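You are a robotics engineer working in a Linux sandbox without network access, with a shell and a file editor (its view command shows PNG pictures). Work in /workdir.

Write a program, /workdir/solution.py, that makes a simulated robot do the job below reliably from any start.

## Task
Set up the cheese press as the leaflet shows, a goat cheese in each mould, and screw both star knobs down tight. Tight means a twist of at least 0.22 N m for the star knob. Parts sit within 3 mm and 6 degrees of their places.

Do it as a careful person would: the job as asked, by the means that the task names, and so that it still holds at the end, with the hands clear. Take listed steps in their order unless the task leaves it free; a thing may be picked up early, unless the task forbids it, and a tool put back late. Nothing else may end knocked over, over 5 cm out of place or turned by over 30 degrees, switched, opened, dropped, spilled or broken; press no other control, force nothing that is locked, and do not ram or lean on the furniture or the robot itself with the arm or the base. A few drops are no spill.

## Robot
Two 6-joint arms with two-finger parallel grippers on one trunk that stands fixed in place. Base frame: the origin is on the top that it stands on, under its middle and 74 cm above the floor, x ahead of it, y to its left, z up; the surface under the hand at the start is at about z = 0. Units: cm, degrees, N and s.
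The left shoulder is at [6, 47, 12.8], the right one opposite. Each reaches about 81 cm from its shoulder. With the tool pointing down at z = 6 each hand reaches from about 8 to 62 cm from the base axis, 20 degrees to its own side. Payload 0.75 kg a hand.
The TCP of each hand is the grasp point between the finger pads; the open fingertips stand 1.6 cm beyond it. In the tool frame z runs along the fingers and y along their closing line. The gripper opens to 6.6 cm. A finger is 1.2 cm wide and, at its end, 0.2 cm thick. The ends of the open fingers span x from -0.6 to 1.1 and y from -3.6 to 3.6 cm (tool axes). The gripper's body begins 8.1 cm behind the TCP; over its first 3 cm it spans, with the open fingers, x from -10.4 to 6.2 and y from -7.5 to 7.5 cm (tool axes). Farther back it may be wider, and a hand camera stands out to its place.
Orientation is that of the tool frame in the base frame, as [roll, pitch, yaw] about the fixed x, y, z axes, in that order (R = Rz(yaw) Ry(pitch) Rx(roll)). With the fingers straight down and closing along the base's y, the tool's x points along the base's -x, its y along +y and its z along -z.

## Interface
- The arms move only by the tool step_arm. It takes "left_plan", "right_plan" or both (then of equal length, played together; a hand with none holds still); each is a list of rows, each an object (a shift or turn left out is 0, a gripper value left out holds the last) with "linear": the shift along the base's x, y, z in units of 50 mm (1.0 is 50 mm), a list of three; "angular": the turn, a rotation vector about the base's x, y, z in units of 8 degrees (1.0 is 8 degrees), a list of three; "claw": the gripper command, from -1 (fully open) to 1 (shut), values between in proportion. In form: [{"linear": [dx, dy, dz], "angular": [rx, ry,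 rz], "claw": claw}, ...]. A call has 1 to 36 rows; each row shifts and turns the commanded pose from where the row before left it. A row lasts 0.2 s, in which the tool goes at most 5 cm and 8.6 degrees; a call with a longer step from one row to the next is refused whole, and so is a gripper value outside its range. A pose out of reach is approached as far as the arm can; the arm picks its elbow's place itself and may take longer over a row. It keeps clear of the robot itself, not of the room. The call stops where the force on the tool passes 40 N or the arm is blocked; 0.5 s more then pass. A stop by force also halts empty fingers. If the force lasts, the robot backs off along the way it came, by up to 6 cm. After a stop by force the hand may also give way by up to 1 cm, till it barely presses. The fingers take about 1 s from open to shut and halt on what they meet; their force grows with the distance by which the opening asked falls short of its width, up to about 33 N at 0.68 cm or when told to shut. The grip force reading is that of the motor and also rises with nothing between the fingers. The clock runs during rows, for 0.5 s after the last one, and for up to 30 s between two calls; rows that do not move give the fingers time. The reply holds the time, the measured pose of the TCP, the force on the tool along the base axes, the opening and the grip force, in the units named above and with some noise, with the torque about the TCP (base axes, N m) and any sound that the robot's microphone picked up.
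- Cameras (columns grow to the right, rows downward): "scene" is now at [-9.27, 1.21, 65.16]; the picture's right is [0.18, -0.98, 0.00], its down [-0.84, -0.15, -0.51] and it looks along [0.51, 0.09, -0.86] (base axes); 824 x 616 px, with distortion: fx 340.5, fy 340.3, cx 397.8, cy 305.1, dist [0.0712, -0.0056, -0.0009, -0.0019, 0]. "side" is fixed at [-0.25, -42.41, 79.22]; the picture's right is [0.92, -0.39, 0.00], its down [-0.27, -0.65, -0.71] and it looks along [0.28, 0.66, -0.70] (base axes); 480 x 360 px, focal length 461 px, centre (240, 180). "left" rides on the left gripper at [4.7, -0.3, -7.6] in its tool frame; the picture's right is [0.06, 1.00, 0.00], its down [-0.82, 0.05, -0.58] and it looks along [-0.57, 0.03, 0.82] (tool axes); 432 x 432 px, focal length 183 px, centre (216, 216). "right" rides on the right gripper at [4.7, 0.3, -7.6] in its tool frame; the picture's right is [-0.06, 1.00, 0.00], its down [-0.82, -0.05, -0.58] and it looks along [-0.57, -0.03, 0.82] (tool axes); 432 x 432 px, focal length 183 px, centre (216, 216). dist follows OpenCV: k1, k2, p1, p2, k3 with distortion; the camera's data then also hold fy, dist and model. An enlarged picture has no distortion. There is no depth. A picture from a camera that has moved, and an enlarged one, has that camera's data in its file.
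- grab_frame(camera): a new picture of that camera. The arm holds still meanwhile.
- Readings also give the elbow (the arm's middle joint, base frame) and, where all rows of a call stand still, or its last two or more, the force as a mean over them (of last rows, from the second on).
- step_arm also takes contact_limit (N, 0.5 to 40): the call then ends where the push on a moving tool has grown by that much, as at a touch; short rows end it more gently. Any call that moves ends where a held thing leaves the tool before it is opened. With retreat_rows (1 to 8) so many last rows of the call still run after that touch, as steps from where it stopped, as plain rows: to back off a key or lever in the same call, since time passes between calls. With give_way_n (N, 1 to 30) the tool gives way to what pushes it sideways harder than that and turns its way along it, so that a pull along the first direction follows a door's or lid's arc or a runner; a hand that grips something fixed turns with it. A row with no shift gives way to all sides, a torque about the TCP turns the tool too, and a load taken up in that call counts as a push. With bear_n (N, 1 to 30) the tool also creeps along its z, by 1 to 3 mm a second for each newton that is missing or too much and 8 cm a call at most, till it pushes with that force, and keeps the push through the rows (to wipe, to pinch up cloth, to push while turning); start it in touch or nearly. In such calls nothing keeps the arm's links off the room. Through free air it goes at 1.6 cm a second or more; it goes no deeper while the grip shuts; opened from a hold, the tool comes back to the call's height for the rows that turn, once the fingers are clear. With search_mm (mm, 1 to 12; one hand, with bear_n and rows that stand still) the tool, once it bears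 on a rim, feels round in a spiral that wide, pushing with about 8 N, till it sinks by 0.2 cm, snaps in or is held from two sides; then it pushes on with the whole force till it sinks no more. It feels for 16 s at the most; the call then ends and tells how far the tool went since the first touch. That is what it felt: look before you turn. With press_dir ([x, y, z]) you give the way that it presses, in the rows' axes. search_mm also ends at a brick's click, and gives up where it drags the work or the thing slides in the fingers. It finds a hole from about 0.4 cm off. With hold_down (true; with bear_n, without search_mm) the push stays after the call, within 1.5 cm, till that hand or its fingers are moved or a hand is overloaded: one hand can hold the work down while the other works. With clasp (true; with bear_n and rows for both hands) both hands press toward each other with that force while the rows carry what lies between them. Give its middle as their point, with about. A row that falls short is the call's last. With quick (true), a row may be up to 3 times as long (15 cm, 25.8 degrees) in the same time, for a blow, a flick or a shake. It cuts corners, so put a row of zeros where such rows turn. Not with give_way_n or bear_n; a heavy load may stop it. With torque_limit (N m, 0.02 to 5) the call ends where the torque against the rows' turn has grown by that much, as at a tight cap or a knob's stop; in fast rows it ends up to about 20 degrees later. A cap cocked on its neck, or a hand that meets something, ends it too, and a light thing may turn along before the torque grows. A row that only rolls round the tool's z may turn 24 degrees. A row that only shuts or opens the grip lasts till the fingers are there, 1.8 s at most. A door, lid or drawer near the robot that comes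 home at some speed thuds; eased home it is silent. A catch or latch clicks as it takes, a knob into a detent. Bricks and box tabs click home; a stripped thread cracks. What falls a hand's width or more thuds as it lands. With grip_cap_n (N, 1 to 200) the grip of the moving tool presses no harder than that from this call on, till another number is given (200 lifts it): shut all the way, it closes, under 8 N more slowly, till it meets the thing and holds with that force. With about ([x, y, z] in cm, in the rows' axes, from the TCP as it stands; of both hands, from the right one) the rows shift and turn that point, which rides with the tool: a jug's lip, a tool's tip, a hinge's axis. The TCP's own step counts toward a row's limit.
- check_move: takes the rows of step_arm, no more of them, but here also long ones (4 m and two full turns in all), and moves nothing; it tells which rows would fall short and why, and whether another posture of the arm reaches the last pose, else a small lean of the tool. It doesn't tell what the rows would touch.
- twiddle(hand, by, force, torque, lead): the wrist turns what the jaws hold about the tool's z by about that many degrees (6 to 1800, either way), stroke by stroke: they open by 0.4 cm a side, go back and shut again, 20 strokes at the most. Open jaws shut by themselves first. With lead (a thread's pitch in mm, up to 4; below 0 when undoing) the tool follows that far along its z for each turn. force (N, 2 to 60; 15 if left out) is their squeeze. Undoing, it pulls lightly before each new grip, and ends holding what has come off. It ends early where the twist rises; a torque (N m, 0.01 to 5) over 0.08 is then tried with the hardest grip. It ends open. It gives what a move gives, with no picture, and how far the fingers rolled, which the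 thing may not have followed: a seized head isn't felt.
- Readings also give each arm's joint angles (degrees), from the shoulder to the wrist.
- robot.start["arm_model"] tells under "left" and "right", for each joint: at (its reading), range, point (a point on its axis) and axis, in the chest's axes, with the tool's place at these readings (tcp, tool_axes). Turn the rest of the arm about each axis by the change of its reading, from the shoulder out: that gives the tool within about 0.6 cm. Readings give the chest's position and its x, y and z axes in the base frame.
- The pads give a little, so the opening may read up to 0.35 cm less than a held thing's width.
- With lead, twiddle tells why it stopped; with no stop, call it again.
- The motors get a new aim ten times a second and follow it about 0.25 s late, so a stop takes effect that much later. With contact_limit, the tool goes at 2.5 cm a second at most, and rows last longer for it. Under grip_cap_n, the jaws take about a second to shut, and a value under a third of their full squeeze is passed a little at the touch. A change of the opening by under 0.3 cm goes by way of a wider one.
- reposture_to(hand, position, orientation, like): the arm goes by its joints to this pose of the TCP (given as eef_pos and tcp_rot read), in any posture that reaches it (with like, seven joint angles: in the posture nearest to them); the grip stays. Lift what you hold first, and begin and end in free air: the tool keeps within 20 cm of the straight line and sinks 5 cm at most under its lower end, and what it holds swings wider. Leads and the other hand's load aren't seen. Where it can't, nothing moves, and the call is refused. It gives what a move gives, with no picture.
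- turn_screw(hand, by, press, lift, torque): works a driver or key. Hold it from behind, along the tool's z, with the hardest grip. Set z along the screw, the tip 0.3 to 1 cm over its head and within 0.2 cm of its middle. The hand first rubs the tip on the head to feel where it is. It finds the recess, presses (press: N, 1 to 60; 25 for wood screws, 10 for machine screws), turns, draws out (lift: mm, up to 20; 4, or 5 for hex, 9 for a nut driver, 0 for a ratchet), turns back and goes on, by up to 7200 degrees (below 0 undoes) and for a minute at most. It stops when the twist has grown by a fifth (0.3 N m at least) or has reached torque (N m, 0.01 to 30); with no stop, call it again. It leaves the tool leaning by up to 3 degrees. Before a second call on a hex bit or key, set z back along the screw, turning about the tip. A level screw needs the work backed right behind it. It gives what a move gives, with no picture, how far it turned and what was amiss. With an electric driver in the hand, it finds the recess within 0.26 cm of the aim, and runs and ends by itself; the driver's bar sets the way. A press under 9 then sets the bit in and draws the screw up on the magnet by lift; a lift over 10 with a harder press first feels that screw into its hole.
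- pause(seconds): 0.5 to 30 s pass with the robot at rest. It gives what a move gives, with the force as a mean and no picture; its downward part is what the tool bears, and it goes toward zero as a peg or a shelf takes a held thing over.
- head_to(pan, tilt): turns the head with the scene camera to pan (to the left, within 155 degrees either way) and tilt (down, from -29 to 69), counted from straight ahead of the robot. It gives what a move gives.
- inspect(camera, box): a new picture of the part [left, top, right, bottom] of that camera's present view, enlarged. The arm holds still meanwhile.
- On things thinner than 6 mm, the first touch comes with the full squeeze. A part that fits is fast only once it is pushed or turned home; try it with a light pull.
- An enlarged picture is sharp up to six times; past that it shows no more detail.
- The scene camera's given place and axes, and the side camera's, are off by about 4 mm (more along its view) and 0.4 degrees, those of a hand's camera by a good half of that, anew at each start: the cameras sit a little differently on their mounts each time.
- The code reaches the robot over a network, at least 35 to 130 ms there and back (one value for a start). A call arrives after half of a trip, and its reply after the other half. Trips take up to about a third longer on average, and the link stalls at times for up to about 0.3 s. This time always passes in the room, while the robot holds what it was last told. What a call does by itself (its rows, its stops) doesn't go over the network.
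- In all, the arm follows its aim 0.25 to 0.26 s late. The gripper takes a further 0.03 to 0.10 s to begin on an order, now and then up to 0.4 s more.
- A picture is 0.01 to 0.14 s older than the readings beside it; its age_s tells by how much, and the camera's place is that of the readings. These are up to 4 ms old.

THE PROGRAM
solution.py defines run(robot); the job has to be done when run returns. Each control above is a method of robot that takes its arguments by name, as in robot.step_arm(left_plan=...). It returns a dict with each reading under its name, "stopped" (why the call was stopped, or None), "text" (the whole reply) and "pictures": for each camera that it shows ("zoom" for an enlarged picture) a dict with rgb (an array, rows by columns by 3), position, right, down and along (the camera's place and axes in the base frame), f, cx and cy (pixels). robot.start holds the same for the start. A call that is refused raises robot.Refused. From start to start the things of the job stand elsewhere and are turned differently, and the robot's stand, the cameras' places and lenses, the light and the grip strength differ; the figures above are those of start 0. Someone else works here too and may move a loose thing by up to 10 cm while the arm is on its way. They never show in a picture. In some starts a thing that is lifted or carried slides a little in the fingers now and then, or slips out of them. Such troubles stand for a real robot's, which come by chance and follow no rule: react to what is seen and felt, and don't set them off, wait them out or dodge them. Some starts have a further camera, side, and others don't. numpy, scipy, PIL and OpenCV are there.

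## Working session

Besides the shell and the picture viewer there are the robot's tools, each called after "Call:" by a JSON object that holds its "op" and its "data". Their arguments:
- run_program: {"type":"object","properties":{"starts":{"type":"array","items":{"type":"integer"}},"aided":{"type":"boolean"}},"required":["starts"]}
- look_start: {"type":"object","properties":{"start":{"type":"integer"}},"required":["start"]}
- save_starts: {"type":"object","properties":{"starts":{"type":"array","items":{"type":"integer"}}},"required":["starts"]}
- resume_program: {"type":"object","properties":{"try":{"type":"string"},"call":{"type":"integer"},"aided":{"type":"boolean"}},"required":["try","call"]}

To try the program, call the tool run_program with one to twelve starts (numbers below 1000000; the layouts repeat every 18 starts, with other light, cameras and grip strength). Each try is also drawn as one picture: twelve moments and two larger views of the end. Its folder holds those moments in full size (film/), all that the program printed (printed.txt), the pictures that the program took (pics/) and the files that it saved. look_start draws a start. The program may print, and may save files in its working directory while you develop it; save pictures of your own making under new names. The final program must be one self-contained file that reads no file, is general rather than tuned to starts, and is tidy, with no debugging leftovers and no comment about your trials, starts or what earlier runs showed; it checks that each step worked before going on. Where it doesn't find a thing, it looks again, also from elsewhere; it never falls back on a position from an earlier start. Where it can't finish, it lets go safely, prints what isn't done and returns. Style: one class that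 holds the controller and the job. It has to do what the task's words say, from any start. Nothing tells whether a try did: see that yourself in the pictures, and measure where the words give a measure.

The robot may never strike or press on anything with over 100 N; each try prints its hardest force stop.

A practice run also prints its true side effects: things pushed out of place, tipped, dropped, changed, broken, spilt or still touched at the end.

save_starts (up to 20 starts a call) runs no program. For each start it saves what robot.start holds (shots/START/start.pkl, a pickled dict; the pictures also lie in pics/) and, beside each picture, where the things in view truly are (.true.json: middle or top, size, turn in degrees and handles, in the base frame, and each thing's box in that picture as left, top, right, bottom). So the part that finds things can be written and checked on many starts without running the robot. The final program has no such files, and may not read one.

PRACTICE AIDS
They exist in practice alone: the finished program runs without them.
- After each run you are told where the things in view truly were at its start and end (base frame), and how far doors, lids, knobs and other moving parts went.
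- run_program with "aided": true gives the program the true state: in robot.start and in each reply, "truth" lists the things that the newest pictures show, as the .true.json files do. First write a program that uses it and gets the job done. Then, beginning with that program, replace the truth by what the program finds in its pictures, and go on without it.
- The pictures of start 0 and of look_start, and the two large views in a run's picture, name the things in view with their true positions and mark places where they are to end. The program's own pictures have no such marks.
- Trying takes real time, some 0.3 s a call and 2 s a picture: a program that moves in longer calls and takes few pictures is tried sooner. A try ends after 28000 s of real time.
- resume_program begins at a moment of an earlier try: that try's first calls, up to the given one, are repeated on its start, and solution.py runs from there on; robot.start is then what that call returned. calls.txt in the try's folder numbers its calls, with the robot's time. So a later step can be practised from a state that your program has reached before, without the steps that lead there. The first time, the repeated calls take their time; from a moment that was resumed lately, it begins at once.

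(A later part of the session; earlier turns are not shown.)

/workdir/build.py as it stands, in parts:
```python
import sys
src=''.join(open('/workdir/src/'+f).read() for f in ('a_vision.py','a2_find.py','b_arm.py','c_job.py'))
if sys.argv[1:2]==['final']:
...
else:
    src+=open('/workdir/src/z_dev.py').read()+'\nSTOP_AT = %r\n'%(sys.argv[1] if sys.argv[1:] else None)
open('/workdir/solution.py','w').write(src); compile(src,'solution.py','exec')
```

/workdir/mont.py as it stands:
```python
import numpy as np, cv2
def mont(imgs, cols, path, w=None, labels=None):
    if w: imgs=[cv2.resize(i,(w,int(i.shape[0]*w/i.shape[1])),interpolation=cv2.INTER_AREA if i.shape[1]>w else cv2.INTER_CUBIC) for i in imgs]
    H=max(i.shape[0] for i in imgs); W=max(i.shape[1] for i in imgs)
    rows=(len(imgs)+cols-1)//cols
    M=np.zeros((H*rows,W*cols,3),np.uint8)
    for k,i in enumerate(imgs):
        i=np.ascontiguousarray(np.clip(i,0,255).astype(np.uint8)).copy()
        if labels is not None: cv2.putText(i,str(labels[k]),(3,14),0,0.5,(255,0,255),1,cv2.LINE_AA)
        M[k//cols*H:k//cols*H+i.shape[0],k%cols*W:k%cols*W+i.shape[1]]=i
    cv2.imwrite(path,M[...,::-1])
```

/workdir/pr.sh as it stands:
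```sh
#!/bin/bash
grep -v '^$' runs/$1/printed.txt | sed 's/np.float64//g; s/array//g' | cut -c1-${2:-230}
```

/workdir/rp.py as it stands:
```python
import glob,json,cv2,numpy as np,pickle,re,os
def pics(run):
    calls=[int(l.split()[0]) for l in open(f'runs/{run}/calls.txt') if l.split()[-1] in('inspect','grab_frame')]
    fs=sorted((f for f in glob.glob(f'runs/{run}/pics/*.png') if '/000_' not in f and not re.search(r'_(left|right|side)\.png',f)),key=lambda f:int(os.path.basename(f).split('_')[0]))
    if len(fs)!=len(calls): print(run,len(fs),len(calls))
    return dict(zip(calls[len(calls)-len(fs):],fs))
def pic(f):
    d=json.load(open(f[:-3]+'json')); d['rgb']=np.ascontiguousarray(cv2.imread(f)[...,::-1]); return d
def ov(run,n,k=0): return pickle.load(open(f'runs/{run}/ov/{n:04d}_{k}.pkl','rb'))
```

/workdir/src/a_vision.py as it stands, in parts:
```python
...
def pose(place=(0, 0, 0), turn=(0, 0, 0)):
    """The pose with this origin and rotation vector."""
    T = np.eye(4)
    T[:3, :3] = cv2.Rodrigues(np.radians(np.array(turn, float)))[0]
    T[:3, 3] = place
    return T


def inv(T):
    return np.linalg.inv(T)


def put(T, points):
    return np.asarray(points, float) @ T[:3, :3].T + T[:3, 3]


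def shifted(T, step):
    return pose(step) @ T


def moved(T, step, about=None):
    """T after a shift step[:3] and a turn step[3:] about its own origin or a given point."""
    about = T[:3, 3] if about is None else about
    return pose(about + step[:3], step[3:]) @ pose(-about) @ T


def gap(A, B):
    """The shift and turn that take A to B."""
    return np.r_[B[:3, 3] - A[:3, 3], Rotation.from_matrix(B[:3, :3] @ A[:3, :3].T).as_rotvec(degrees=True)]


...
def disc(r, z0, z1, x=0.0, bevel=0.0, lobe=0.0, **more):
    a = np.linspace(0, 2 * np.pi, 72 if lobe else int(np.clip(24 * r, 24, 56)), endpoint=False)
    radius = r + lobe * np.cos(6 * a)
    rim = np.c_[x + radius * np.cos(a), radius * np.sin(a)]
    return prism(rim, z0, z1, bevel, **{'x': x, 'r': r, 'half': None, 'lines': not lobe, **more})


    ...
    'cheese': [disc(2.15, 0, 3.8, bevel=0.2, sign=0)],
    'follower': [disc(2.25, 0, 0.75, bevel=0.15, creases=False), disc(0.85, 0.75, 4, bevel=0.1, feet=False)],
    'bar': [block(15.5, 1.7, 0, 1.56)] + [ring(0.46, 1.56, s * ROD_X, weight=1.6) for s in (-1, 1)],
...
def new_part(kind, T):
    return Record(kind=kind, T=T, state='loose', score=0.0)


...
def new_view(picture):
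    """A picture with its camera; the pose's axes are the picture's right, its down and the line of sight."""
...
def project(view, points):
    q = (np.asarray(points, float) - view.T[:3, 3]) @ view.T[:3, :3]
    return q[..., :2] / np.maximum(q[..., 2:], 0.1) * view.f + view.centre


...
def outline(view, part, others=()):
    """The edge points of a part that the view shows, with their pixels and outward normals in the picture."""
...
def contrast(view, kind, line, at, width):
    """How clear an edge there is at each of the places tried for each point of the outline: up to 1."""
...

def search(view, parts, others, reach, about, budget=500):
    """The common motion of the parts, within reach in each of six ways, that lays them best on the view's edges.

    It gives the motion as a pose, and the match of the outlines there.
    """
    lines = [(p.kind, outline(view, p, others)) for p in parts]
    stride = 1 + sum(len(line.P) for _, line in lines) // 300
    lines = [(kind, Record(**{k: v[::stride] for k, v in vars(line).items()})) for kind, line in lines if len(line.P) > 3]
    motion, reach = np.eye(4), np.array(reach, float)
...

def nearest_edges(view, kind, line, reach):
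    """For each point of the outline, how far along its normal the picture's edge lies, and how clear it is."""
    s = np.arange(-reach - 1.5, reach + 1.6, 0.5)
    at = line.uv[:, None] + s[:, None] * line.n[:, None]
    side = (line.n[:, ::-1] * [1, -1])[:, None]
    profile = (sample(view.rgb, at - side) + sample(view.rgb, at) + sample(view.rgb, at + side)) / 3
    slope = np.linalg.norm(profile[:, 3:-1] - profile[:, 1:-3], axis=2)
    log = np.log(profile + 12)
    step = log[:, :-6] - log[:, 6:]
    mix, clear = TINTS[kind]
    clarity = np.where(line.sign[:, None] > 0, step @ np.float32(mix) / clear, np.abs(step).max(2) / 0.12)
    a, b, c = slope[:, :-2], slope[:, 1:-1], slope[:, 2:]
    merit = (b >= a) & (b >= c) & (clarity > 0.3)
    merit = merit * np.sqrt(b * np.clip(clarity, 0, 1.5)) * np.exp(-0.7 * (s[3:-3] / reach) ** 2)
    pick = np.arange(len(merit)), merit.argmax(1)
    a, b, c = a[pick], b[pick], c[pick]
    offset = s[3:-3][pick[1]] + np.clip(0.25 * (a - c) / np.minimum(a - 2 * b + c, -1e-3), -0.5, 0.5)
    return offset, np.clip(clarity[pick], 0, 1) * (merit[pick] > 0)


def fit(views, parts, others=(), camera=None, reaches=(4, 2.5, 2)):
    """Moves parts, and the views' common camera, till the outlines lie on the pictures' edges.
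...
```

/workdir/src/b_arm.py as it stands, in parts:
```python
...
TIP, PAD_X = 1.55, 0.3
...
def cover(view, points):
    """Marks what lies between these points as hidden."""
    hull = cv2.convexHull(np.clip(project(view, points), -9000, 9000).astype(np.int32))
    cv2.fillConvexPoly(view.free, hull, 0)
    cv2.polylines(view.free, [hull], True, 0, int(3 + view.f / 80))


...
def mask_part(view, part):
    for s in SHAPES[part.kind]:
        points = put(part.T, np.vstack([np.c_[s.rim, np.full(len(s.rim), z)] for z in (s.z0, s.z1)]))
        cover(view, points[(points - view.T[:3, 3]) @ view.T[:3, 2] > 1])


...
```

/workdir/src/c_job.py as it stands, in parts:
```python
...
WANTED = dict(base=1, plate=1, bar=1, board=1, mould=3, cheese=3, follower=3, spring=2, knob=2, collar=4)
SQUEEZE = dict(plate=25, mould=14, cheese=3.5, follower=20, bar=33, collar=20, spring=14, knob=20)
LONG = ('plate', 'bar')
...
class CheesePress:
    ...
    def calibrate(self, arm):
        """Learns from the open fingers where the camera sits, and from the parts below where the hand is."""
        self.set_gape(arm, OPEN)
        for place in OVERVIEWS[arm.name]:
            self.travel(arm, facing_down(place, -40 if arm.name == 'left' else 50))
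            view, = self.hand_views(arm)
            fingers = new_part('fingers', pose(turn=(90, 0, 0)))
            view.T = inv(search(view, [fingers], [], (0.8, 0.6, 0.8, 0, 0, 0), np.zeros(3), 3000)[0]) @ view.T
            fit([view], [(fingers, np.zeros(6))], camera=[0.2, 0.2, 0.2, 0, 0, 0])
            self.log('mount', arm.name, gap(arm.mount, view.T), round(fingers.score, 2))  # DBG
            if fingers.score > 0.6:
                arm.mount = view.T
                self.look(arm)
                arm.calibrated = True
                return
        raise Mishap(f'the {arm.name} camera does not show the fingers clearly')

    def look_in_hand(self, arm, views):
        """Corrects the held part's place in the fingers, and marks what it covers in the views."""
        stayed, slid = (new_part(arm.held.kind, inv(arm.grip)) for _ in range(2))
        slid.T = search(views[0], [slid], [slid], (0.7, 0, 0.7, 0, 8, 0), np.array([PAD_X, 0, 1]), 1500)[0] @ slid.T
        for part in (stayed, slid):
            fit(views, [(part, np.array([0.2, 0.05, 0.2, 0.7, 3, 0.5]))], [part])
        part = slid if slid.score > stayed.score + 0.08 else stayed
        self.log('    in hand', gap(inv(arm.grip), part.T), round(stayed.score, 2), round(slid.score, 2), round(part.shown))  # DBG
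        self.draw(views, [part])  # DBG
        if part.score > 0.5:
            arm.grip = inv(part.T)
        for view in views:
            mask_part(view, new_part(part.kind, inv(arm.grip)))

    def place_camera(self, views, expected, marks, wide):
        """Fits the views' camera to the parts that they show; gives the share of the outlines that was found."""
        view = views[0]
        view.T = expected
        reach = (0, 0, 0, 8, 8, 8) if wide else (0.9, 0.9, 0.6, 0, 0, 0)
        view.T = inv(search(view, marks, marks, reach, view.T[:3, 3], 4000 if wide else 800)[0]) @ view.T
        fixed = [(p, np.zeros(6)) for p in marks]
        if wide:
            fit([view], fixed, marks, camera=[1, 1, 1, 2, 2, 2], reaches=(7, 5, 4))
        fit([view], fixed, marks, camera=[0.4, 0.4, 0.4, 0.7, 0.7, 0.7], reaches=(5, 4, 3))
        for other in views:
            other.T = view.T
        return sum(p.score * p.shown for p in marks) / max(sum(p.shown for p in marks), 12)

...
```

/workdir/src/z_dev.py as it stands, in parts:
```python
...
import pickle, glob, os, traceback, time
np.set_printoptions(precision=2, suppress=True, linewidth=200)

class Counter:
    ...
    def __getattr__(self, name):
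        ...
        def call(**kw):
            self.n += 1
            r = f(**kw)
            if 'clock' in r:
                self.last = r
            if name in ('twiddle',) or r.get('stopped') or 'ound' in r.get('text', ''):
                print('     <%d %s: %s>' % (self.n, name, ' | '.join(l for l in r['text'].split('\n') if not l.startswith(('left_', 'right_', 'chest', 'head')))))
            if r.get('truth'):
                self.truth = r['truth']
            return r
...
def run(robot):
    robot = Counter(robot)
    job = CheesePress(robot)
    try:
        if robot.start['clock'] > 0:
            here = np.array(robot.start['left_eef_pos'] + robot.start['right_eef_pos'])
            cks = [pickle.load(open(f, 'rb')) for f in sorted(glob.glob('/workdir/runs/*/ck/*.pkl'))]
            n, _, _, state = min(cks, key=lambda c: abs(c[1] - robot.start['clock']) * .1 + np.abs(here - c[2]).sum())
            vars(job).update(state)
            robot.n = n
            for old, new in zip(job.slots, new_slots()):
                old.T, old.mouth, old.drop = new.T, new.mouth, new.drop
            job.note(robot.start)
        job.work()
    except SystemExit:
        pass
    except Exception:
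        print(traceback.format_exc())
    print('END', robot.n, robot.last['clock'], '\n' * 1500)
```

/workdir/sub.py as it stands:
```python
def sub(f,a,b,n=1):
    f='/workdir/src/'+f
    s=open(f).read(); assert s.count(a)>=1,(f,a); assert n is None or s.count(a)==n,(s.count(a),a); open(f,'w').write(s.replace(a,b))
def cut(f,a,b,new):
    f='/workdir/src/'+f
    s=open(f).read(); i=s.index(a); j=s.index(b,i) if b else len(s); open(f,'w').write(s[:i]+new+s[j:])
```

View /workdir/pics/a.png

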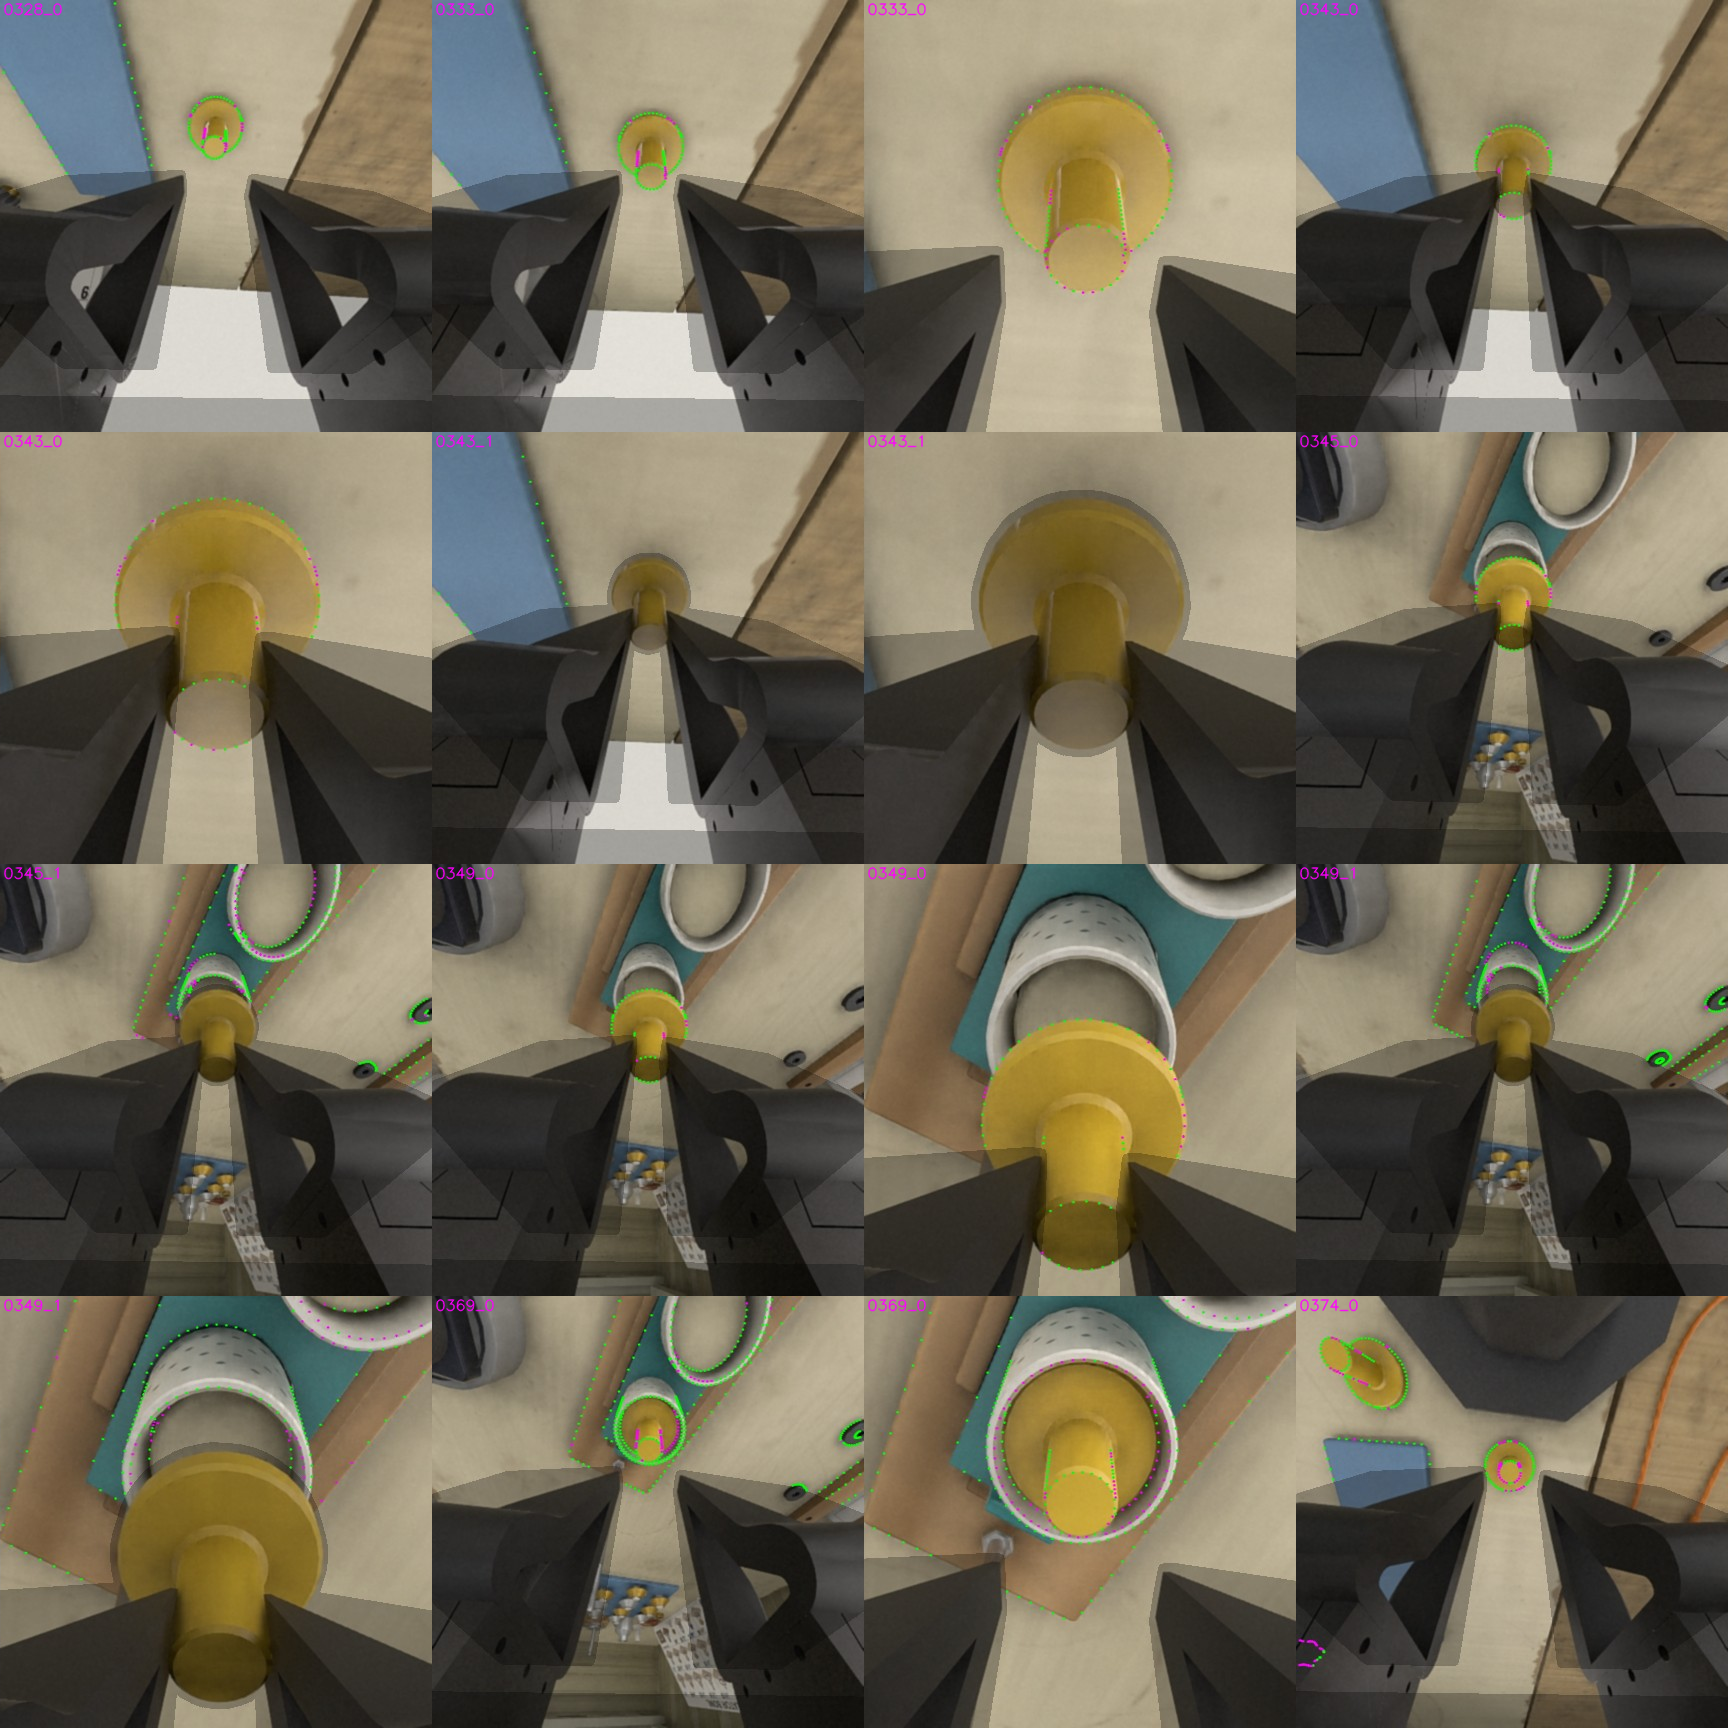

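```bash
cd /workdir && ./pr.sh 014_start16 420 | awk '$1>=195 && $1<=250' | grep -v -E 'steer|lower' | cut -c1-420; ./pr.sh 014_start8 420 | awk '$1>=36 && $1<=52' | grep -v -E 'steer|lower'; ./pr.sh 014_start13 420 | awk '$1==209 || $1==309'; python3 - <<'E'
from rp import *
from mont import mont
ims=[]
for run,ns in (('014_start16',(216,217,242,243)),('014_start8',(50,51))):
    P=pics(run)
    for n in ns:
        k=min(P,key=lambda m:abs(m-n)); ims.append(pic(P[k])['rgb'])
mont(ims,3,'pics/a.png',w=620)
E
```

```text
 197  195    look left [-0.03  0.04 -0.09 -0.39 -0.43 -0.08] [0.81] boa:1.00 che:0.94 *che:0.99 fol:0.89 kno:0.50 kno:0.59 [-0.01 -0.08  0.  ]
 201  197    look left [ 0.03 -0.04 -0.01  0.23  0.17 -0.06] [0.91] boa:1.00 che:0.94 *che:0.96 fol:0.90 kno:0.63 [-0.01 -0.    0.  ]
 206  203   gripped cheese 4.21 4.8 [-0.    0.03 -0.05]
 209  205     in hand [-0.07  0.04 -0.16 -0.23  0.53  0.02] 0.88 0.88 133
 209  205    look left [0.   0.   0.02 0.02 0.05 0.04] [0.87] boa:1.00 che:0.94 fol:0.79
 210  208 MISHAP the left arm was stopped: stopped in row 10 (left hand): the held thing left the tool; the commanded pose is now the measured one
 218  216 survey {'cheese': 1} bas(22.3,3.6):0.71 pla(22.3,3.7):0.54 bar(52.6,4.1):0.99 boa(34.4,35.8):0.95 mou(21.4,-2.8):0.96 mou(23.2,10.3):0.98 mou(22.3,3.7):0.98 che(34.5,35.9):0.99 che(26.5,35.9):0.98 fol(31.2,46.0):0.93 fol(22.4,46.6):0.89 fol(52.6,33.1):0.83 spr(48.3,16.8):0.99 spr(45.9,13.0):0.79 kno(36.0,18.4):0.84 kno(53.1,23.1):0.66 col(37.0,-13.7):0.95 col(46.9,8.9):0.90 col(46.6,3.0):0.85 col(38.8,-21.3
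 219  219 ======== checkpoint cheese
 219  219 fetch cheese [34.48 35.86] left cost 0.7 yaw -25 [ 0.17  0.   -0.98] 
 222  224    look left [ 0.13  0.15  0.01  0.1   0.26 -0.03] [0.82] bar:0.89 boa:1.00 *che:0.95 che:0.97 fol:0.86 fol:0.86 kno:0.55 [-0.04 -0.04  0.  ]
 226  226    look left [-0.11  0.    0.04  0.1  -0.07 -0.08] [0.83] bar:1.00 boa:1.00 *che:0.95 che:0.92 fol:0.87 fol:0.87 kno:0.34 [-0.06  0.01  0.  ]
 232  233   gripped cheese 4.21 2.4 [-0.02 -0.01 -0.1 ]
 235  234     in hand [ 0.04  0.02 -0.15 -0.03  0.92  0.  ] 0.92 0.92 137
 235  234    look left [ 0.01  0.    0.06  0.16  0.01 -0.09] [0.78] boa:1.00 che:0.93 fol:0.85 fol:0.86 kno:0.36
 236  237 MISHAP the left arm was stopped: stopped in row 8 (left hand): the held thing left the tool; the commanded pose is now the measured one
 244  245 survey {'cheese': 1} bas(22.3,3.6):0.71 pla(22.3,3.7):0.53 bar(52.6,4.1):1.00 boa(34.4,35.8):0.96 mou(21.4,-2.8):0.97 mou(23.2,10.3):0.98 mou(22.3,3.7):0.98 che(26.4,35.9):0.99 fol(31.2,46.0):0.94 fol(22.4,46.6):0.89 fol(52.6,33.1):0.80 spr(48.3,16.8):0.99 spr(45.9,13.0):0.80 kno(36.0,18.4):0.80 kno(53.1,23.1):0.63 col(37.0,-13.6):0.94 col(46.9,8.9):0.90 col(46.6,3.0):0.85 col(38.8,-21.3):0.97 che(36.1,35.5
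 245  248 ======== checkpoint cheese
 245  248 fetch cheese [36.07 35.54] left cost 0.7 yaw -25 [ 0.17  0.   -0.98] 
 248  253    look left [ 0.06 -0.01 -0.1  -0.24  0.08  0.14] [0.82] bar:1.00 boa:1.00 fol:1.00 fol:0.86 kno:0.60 *che:0.97 [-0.06 -0.04  0.  ]
  39   46   gripped plate 6.14 23.0 [ 0.04  0.04 -0.03]
  42   47     in hand [ 0.    0.01  0.02  0.13 -0.06  0.09] 0.96 0.96 320
  42   47    look left [ 0.    0.03  0.    0.02  0.23 -0.14] [0.86] bas:0.93 col:0.95 col:0.89 col:0.92
  43   53 MISHAP the left arm was stopped: stopped in row 28 (left hand): the held thing left the tool; the commanded pose is now the measured one
  51   64 survey {'plate': 1} bas(16.9,3.6):0.81 bar(46.6,-0.1):1.00 boa(27.2,36.8):0.92 mou(16.8,26.2):0.90 mou(34.5,26.7):0.71 mou(25.6,26.7):0.88 che(27.2,36.8):0.98 che(19.2,36.6):1.00 che(35.3,37.0):0.99 fol(20.5,46.9):0.96 fol(28.9,45.5):0.96 fol(37.3,50.1):0.89 spr(43.2,20.8):0.91 spr(39.7,15.6):0.93 kno(43.8,28.8):0.86 kno(33.1,19.4):0.84 col(40.7,-1.4):0.98 col(40.4,9.9):0.88 col(40.3,3.8):0.89 col(29.5,-20.
  52   67 ======== checkpoint plate
  52   67 MISHAP no plate can be reached
 209  205 survey {} bas(17.4,5.7):0.52 pla(17.4,5.7):0.76 bar(46.7,4.4):1.00 boa(29.3,36.3):0.74 mou(17.5,5.7):0.94 mou(17.0,-0.8):0.75 mou(17.8,12.3):0.88 che(29.3,36.3):0.84 che(37.4,36.2):0.98 fol(29.6,46.6):0.91 fol(38.4,46.0):0.93 fol(18.6,49.0):0.86 spr(30.7,11.6):0.94 spr(40.7,24.8):0.92 kno(27.8,19.1):0.84 kno(35.9,15.6):0.78 col(41.1,-12.1):0.98 col(41.3,-4.0):0.90 col(39.3,1.4):0.94 col(41.1,11.3):0.87 che(
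 309  305 survey {} bas(17.4,5.7):0.74 pla(17.4,5.7):0.86 bar(46.7,4.6):1.00 boa(29.3,36.5):0.87 mou(17.5,5.8):0.97 mou(17.0,-0.8):0.98 mou(17.8,12.4):0.95 che(17.7,12.3):0.70 che(17.5,5.8):0.57 fol(29.6,46.8):0.92 fol(38.5,46.2):0.95 fol(18.6,49.2):0.86 spr(30.8,11.7):0.94 spr(40.8,24.9):0.92 kno(27.8,19.2):0.84 kno(35.9,15.7):0.79 col(41.1,-11.9):0.98 col(41.3,-3.9):0.97 col(39.3,1.6):0.91 col(41.1,11.5):0.86 che(2
```

View /workdir/pics/a.png

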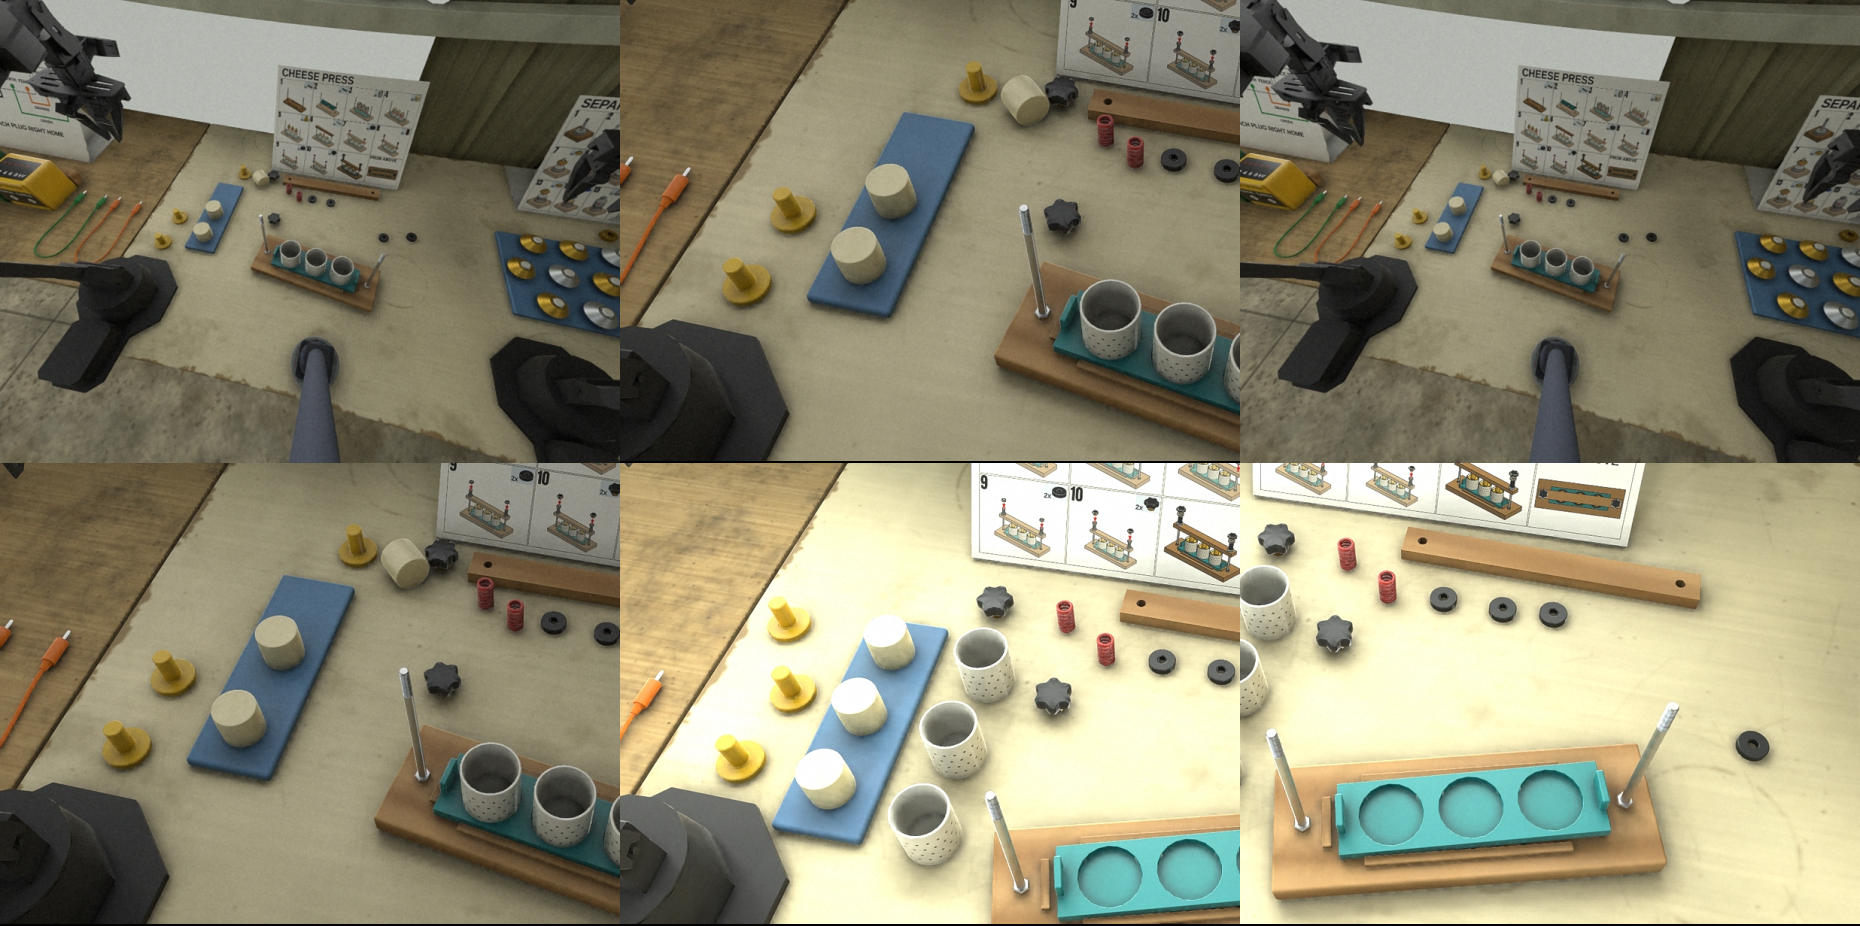

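```bash
cd /workdir
cat > e3.py <<'E'
from sub import *
f='a_vision.py'
cut(f,"def search(view","def nearest_edges",'''def search(view, parts, others, reach, about, budget=500, leads=1):
    """The common motion of the parts, within reach in each of six ways, that lays them best on the view's edges.

    It goes from coarse to fine, follows so many leads, and gives the motion as a pose and the outlines' match there.
    """
    lines = [(p.kind, outline(view, p, others)) for p in parts]
    stride = 1 + sum(len(line.P) for _, line in lines) // 300
    lines = [(kind, Record(**{k: v[::stride] for k, v in vars(line).items()})) for kind, line in lines if len(line.P) > 3]
    ways = np.flatnonzero(reach)

    def refine(motion, reach, leads):
        flows = []
        for _, line in lines:
            line.uv = project(view, put(motion, line.P))
            flows.append(np.stack([project(view, put(moved(motion, 0.01 * np.eye(6)[k], about), line.P)) - line.uv
                                   for k in ways], 1) * 100)
        pace = np.sqrt(np.median((np.vstack(flows) ** 2).sum(2), 0)) + 1e-6
        width = 1.3
        while np.prod(2 * np.ceil(reach * pace / width) + 1) > budget:
            width *= 1.15
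        axes = [np.linspace(-r, r, 2 * int(np.ceil(r * p / width)) + 1) for r, p in zip(reach, pace)]
        steps = np.stack(np.meshgrid(*axes), -1).reshape(-1, len(ways))
        total = sum(line.weight @ contrast(view, kind, line, line.uv[:, None] + steps @ flow, max(1.5, 0.8 * width))
                    for (kind, line), flow in zip(lines, flows)) / max(sum(line.weight.sum() for _, line in lines), 12)
        doubts, results = 0.02 * ((steps / reach) ** 2).sum(1), []
        for _ in range(leads if width > 1.6 else 1):
            k = (total - doubts).argmax()
            result = moved(motion, steps[k] @ np.eye(6)[ways], about), float(total[k])
            if width > 1.6:
                result = refine(result[0], np.minimum(0.7 * reach, 1.4 * width / pace), 1)
            results.append((result[1] - doubts[k], result))
            doubts[(np.abs(steps - steps[k]) * pace < 1.6 * width).all(1)] = 9
        return max(results, key=lambda pair: pair[0])[1]
    return refine(np.eye(4), np.array(reach, float)[ways], leads) if lines else (np.eye(4), 0.0)


''')
sub(f,"disc(0.85, 0.75, 4, bevel=0.1, feet=False)]","disc(0.85, 0.75, 4, bevel=0.1, feet=False, sign=0, weight=0.4)]")
f='b_arm.py'
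sub(f,"""        cover(view, points[(points - view.T[:3, 3]) @ view.T[:3, 2] > 1])
""","""        ahead = (points - view.T[:3, 3]) @ view.T[:3, 2] > 1
        if ahead.any():
            cover(view, points[ahead])
""")
f='c_job.py'
sub(f,"np.zeros(3), 3000)[0]","np.zeros(3), 3000, 8)[0]")
sub(f,"np.array([PAD_X, 0, 1]), 1500)[0]","np.array([PAD_X, 0, 1]), 1500, 4)[0]")
sub(f,"4000 if wide else 800)[0]","4000 if wide else 800, 3)[0]")
sub(f,"if fingers.score > 0.6:","if fingers.score > 0.8:")
sub(f,"cheese=3.5","cheese=15")
f='z_dev.py'
sub(f,"np.set_printoptions(","LOG = open('log.txt', 'w')\n_print = print\n\n\ndef print(*a, **k):\n    _print(*a, file=LOG, flush=True)\n\n\nnp.set_printoptions(")
sub(f,", '\\n' * 1500)",")")
sub(f,"""if not l.startswith(('left_', 'right_', 'chest', 'head')))))""","""if not l.startswith(('left_', 'right_', 'chest', 'head', 'clock', 'left j', 'right j')))))""")
E
python3 e3.py && sed -i 's/printed.txt/log.txt/' pr.sh && python3 build.py knob && cat > t25.py <<'E'
from dbg import *
from rp import *
import time
for f in sorted(glob.glob('runs/0[01][049]*/printed.txt')):
    run=f.split('/')[1]
    for l in open(f):
        if ' mount ' in l:
            n=int(l.split()[0]); name=l.split()[3]; P=pics(run); p=pic(P[n])
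            o=ov(run,n+1); arm=[a for a in o['arms'] if a['name']==name][0]
            old=np.array([float(x) for x in re.search(r'\[(.*)\]',l)[1].split()])
            m0=shifted(arm['mount'],-old[:3]); out=[]
            t=time.time()
            for k in range(4):
                view=new_view(p); view.T=shifted(m0,np.random.randn(3)*.12*(k>0))
                fingers = new_part('fingers', pose(turn=(90, 0, 0)))
                view.T = inv(search(view, [fingers], [], (0.8, 0.6, 0.8, 0, 0, 0), np.zeros(3), 3000, 8)[0]) @ view.T
                fit([view], [(fingers, np.zeros(6))], camera=[0.2, 0.2, 0.2, 0, 0, 0])
                out+=[gap(m0,view.T)[:3],round(fingers.score,2)]
            print(run,name,*out,'%.1f'%(time.time()-t))
E
python3 t25.py
```

```text
009_start13 right [-0.31 -0.01  0.06] 0.91 [-0.31 -0.01  0.06] 0.91 [-0.31 -0.01  0.06] 0.9 [-0.31 -0.01  0.06] 0.91 0.2
009_start3 left [ 0.3  -0.08 -0.31] 0.95 [ 0.3  -0.08 -0.3 ] 0.95 [ 0.3  -0.08 -0.3 ] 0.95 [ 0.3  -0.08 -0.3 ] 0.95 0.2
010_start13 right [-0.3   0.    0.07] 0.89 [-0.3   0.    0.07] 0.89 [-0.3   0.    0.07] 0.9 [-0.3   0.    0.07] 0.89 0.2
010_start13 left [ 0.28 -0.02 -0.28] 0.98 [ 0.28 -0.02 -0.28] 0.98 [ 0.28 -0.02 -0.28] 0.98 [ 0.28 -0.02 -0.28] 0.98 0.2
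010_start3 left [ 0.34 -0.1  -0.3 ] 0.94 [0.01 0.17 0.48] 0.72 [ 0.34 -0.1  -0.29] 0.94 [ 0.34 -0.1  -0.29] 0.94 0.2
014_start10 left [-0.17 -0.02  0.06] 0.87 [-0.17 -0.02  0.06] 0.87 [-0.17 -0.02  0.06] 0.87 [-0.17 -0.02  0.06] 0.87 0.2
014_start13 right [-0.26 -0.01  0.08] 0.87 [-0.26 -0.01  0.09] 0.89 [-0.26 -0.01  0.09] 0.89 [-0.26 -0.01  0.08] 0.87 0.2
014_start13 left [ 0.29 -0.01 -0.26] 0.98 [ 0.29 -0.01 -0.26] 0.98 [ 0.29 -0.01 -0.26] 0.97 [ 0.29 -0.01 -0.26] 0.97 0.2
014_start16 left [-0.15 -0.17 -0.13] 0.93 [-0.15 -0.17 -0.12] 0.91 [-0.15 -0.17 -0.13] 0.93 [-0.15 -0.17 -0.13] 0.93 0.2
014_start3 left [-0.    0.21  0.52] 0.72 [-0.    0.21  0.52] 0.72 [ 0.33 -0.06 -0.25] 0.93 [ 0.33 -0.06 -0.25] 0.92 0.2
014_start3 right [-0.06  0.    0.01] 0.96 [-0.06 -0.    0.01] 0.96 [-0.06  0.    0.01] 0.96 [-0.06 -0.    0.01] 0.96 0.2
014_start7 left [-0.12 -0.05  0.27] 0.88 [-0.12 -0.05  0.27] 0.88 [-0.12 -0.05  0.27] 0.88 [-0.12 -0.05  0.27] 0.89 0.2
014_start8 left [ 0.31 -0.01 -0.2 ] 0.95 [ 0.31 -0.01 -0.2 ] 0.95 [ 0.31 -0.01 -0.2 ] 0.95 [ 0.31 -0.01 -0.2 ] 0.95 0.2
```

```bash
cd /workdir && ls && wc -l src/*.py
```

```text
build.py
dbg.py
e1.py
e2.py
e3.py
kin.py
ld.py
meas.pkl
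meas.py
mon.txt
mont.py
ov.py
p_fric.py
p_fric2.py
pics
pnp.pkl
pnp.py
pr.sh
rp.py
runs
shots
solution.py
src
start0
sub.py
t1.py
t10.py
t11.py
t12.pkl
t12.py
t13.py
t14.pkl
t14.py
t15.py
t16.py
t17.py
t18.py
t19.py
t2.py
t20.py
t21.py
t22.py
t23.py
t24.py
t25.py
t3.pkl
t3.py
t4.py
t5.py
t6.py
t7.py
t8.pkl
t8.py
t9.py
vis0.py
  109 src/a2_find.py
  390 src/a_vision.py
  214 src/b_arm.py
  558 src/c_job.py
  102 src/z_dev.py
 1373 total
```

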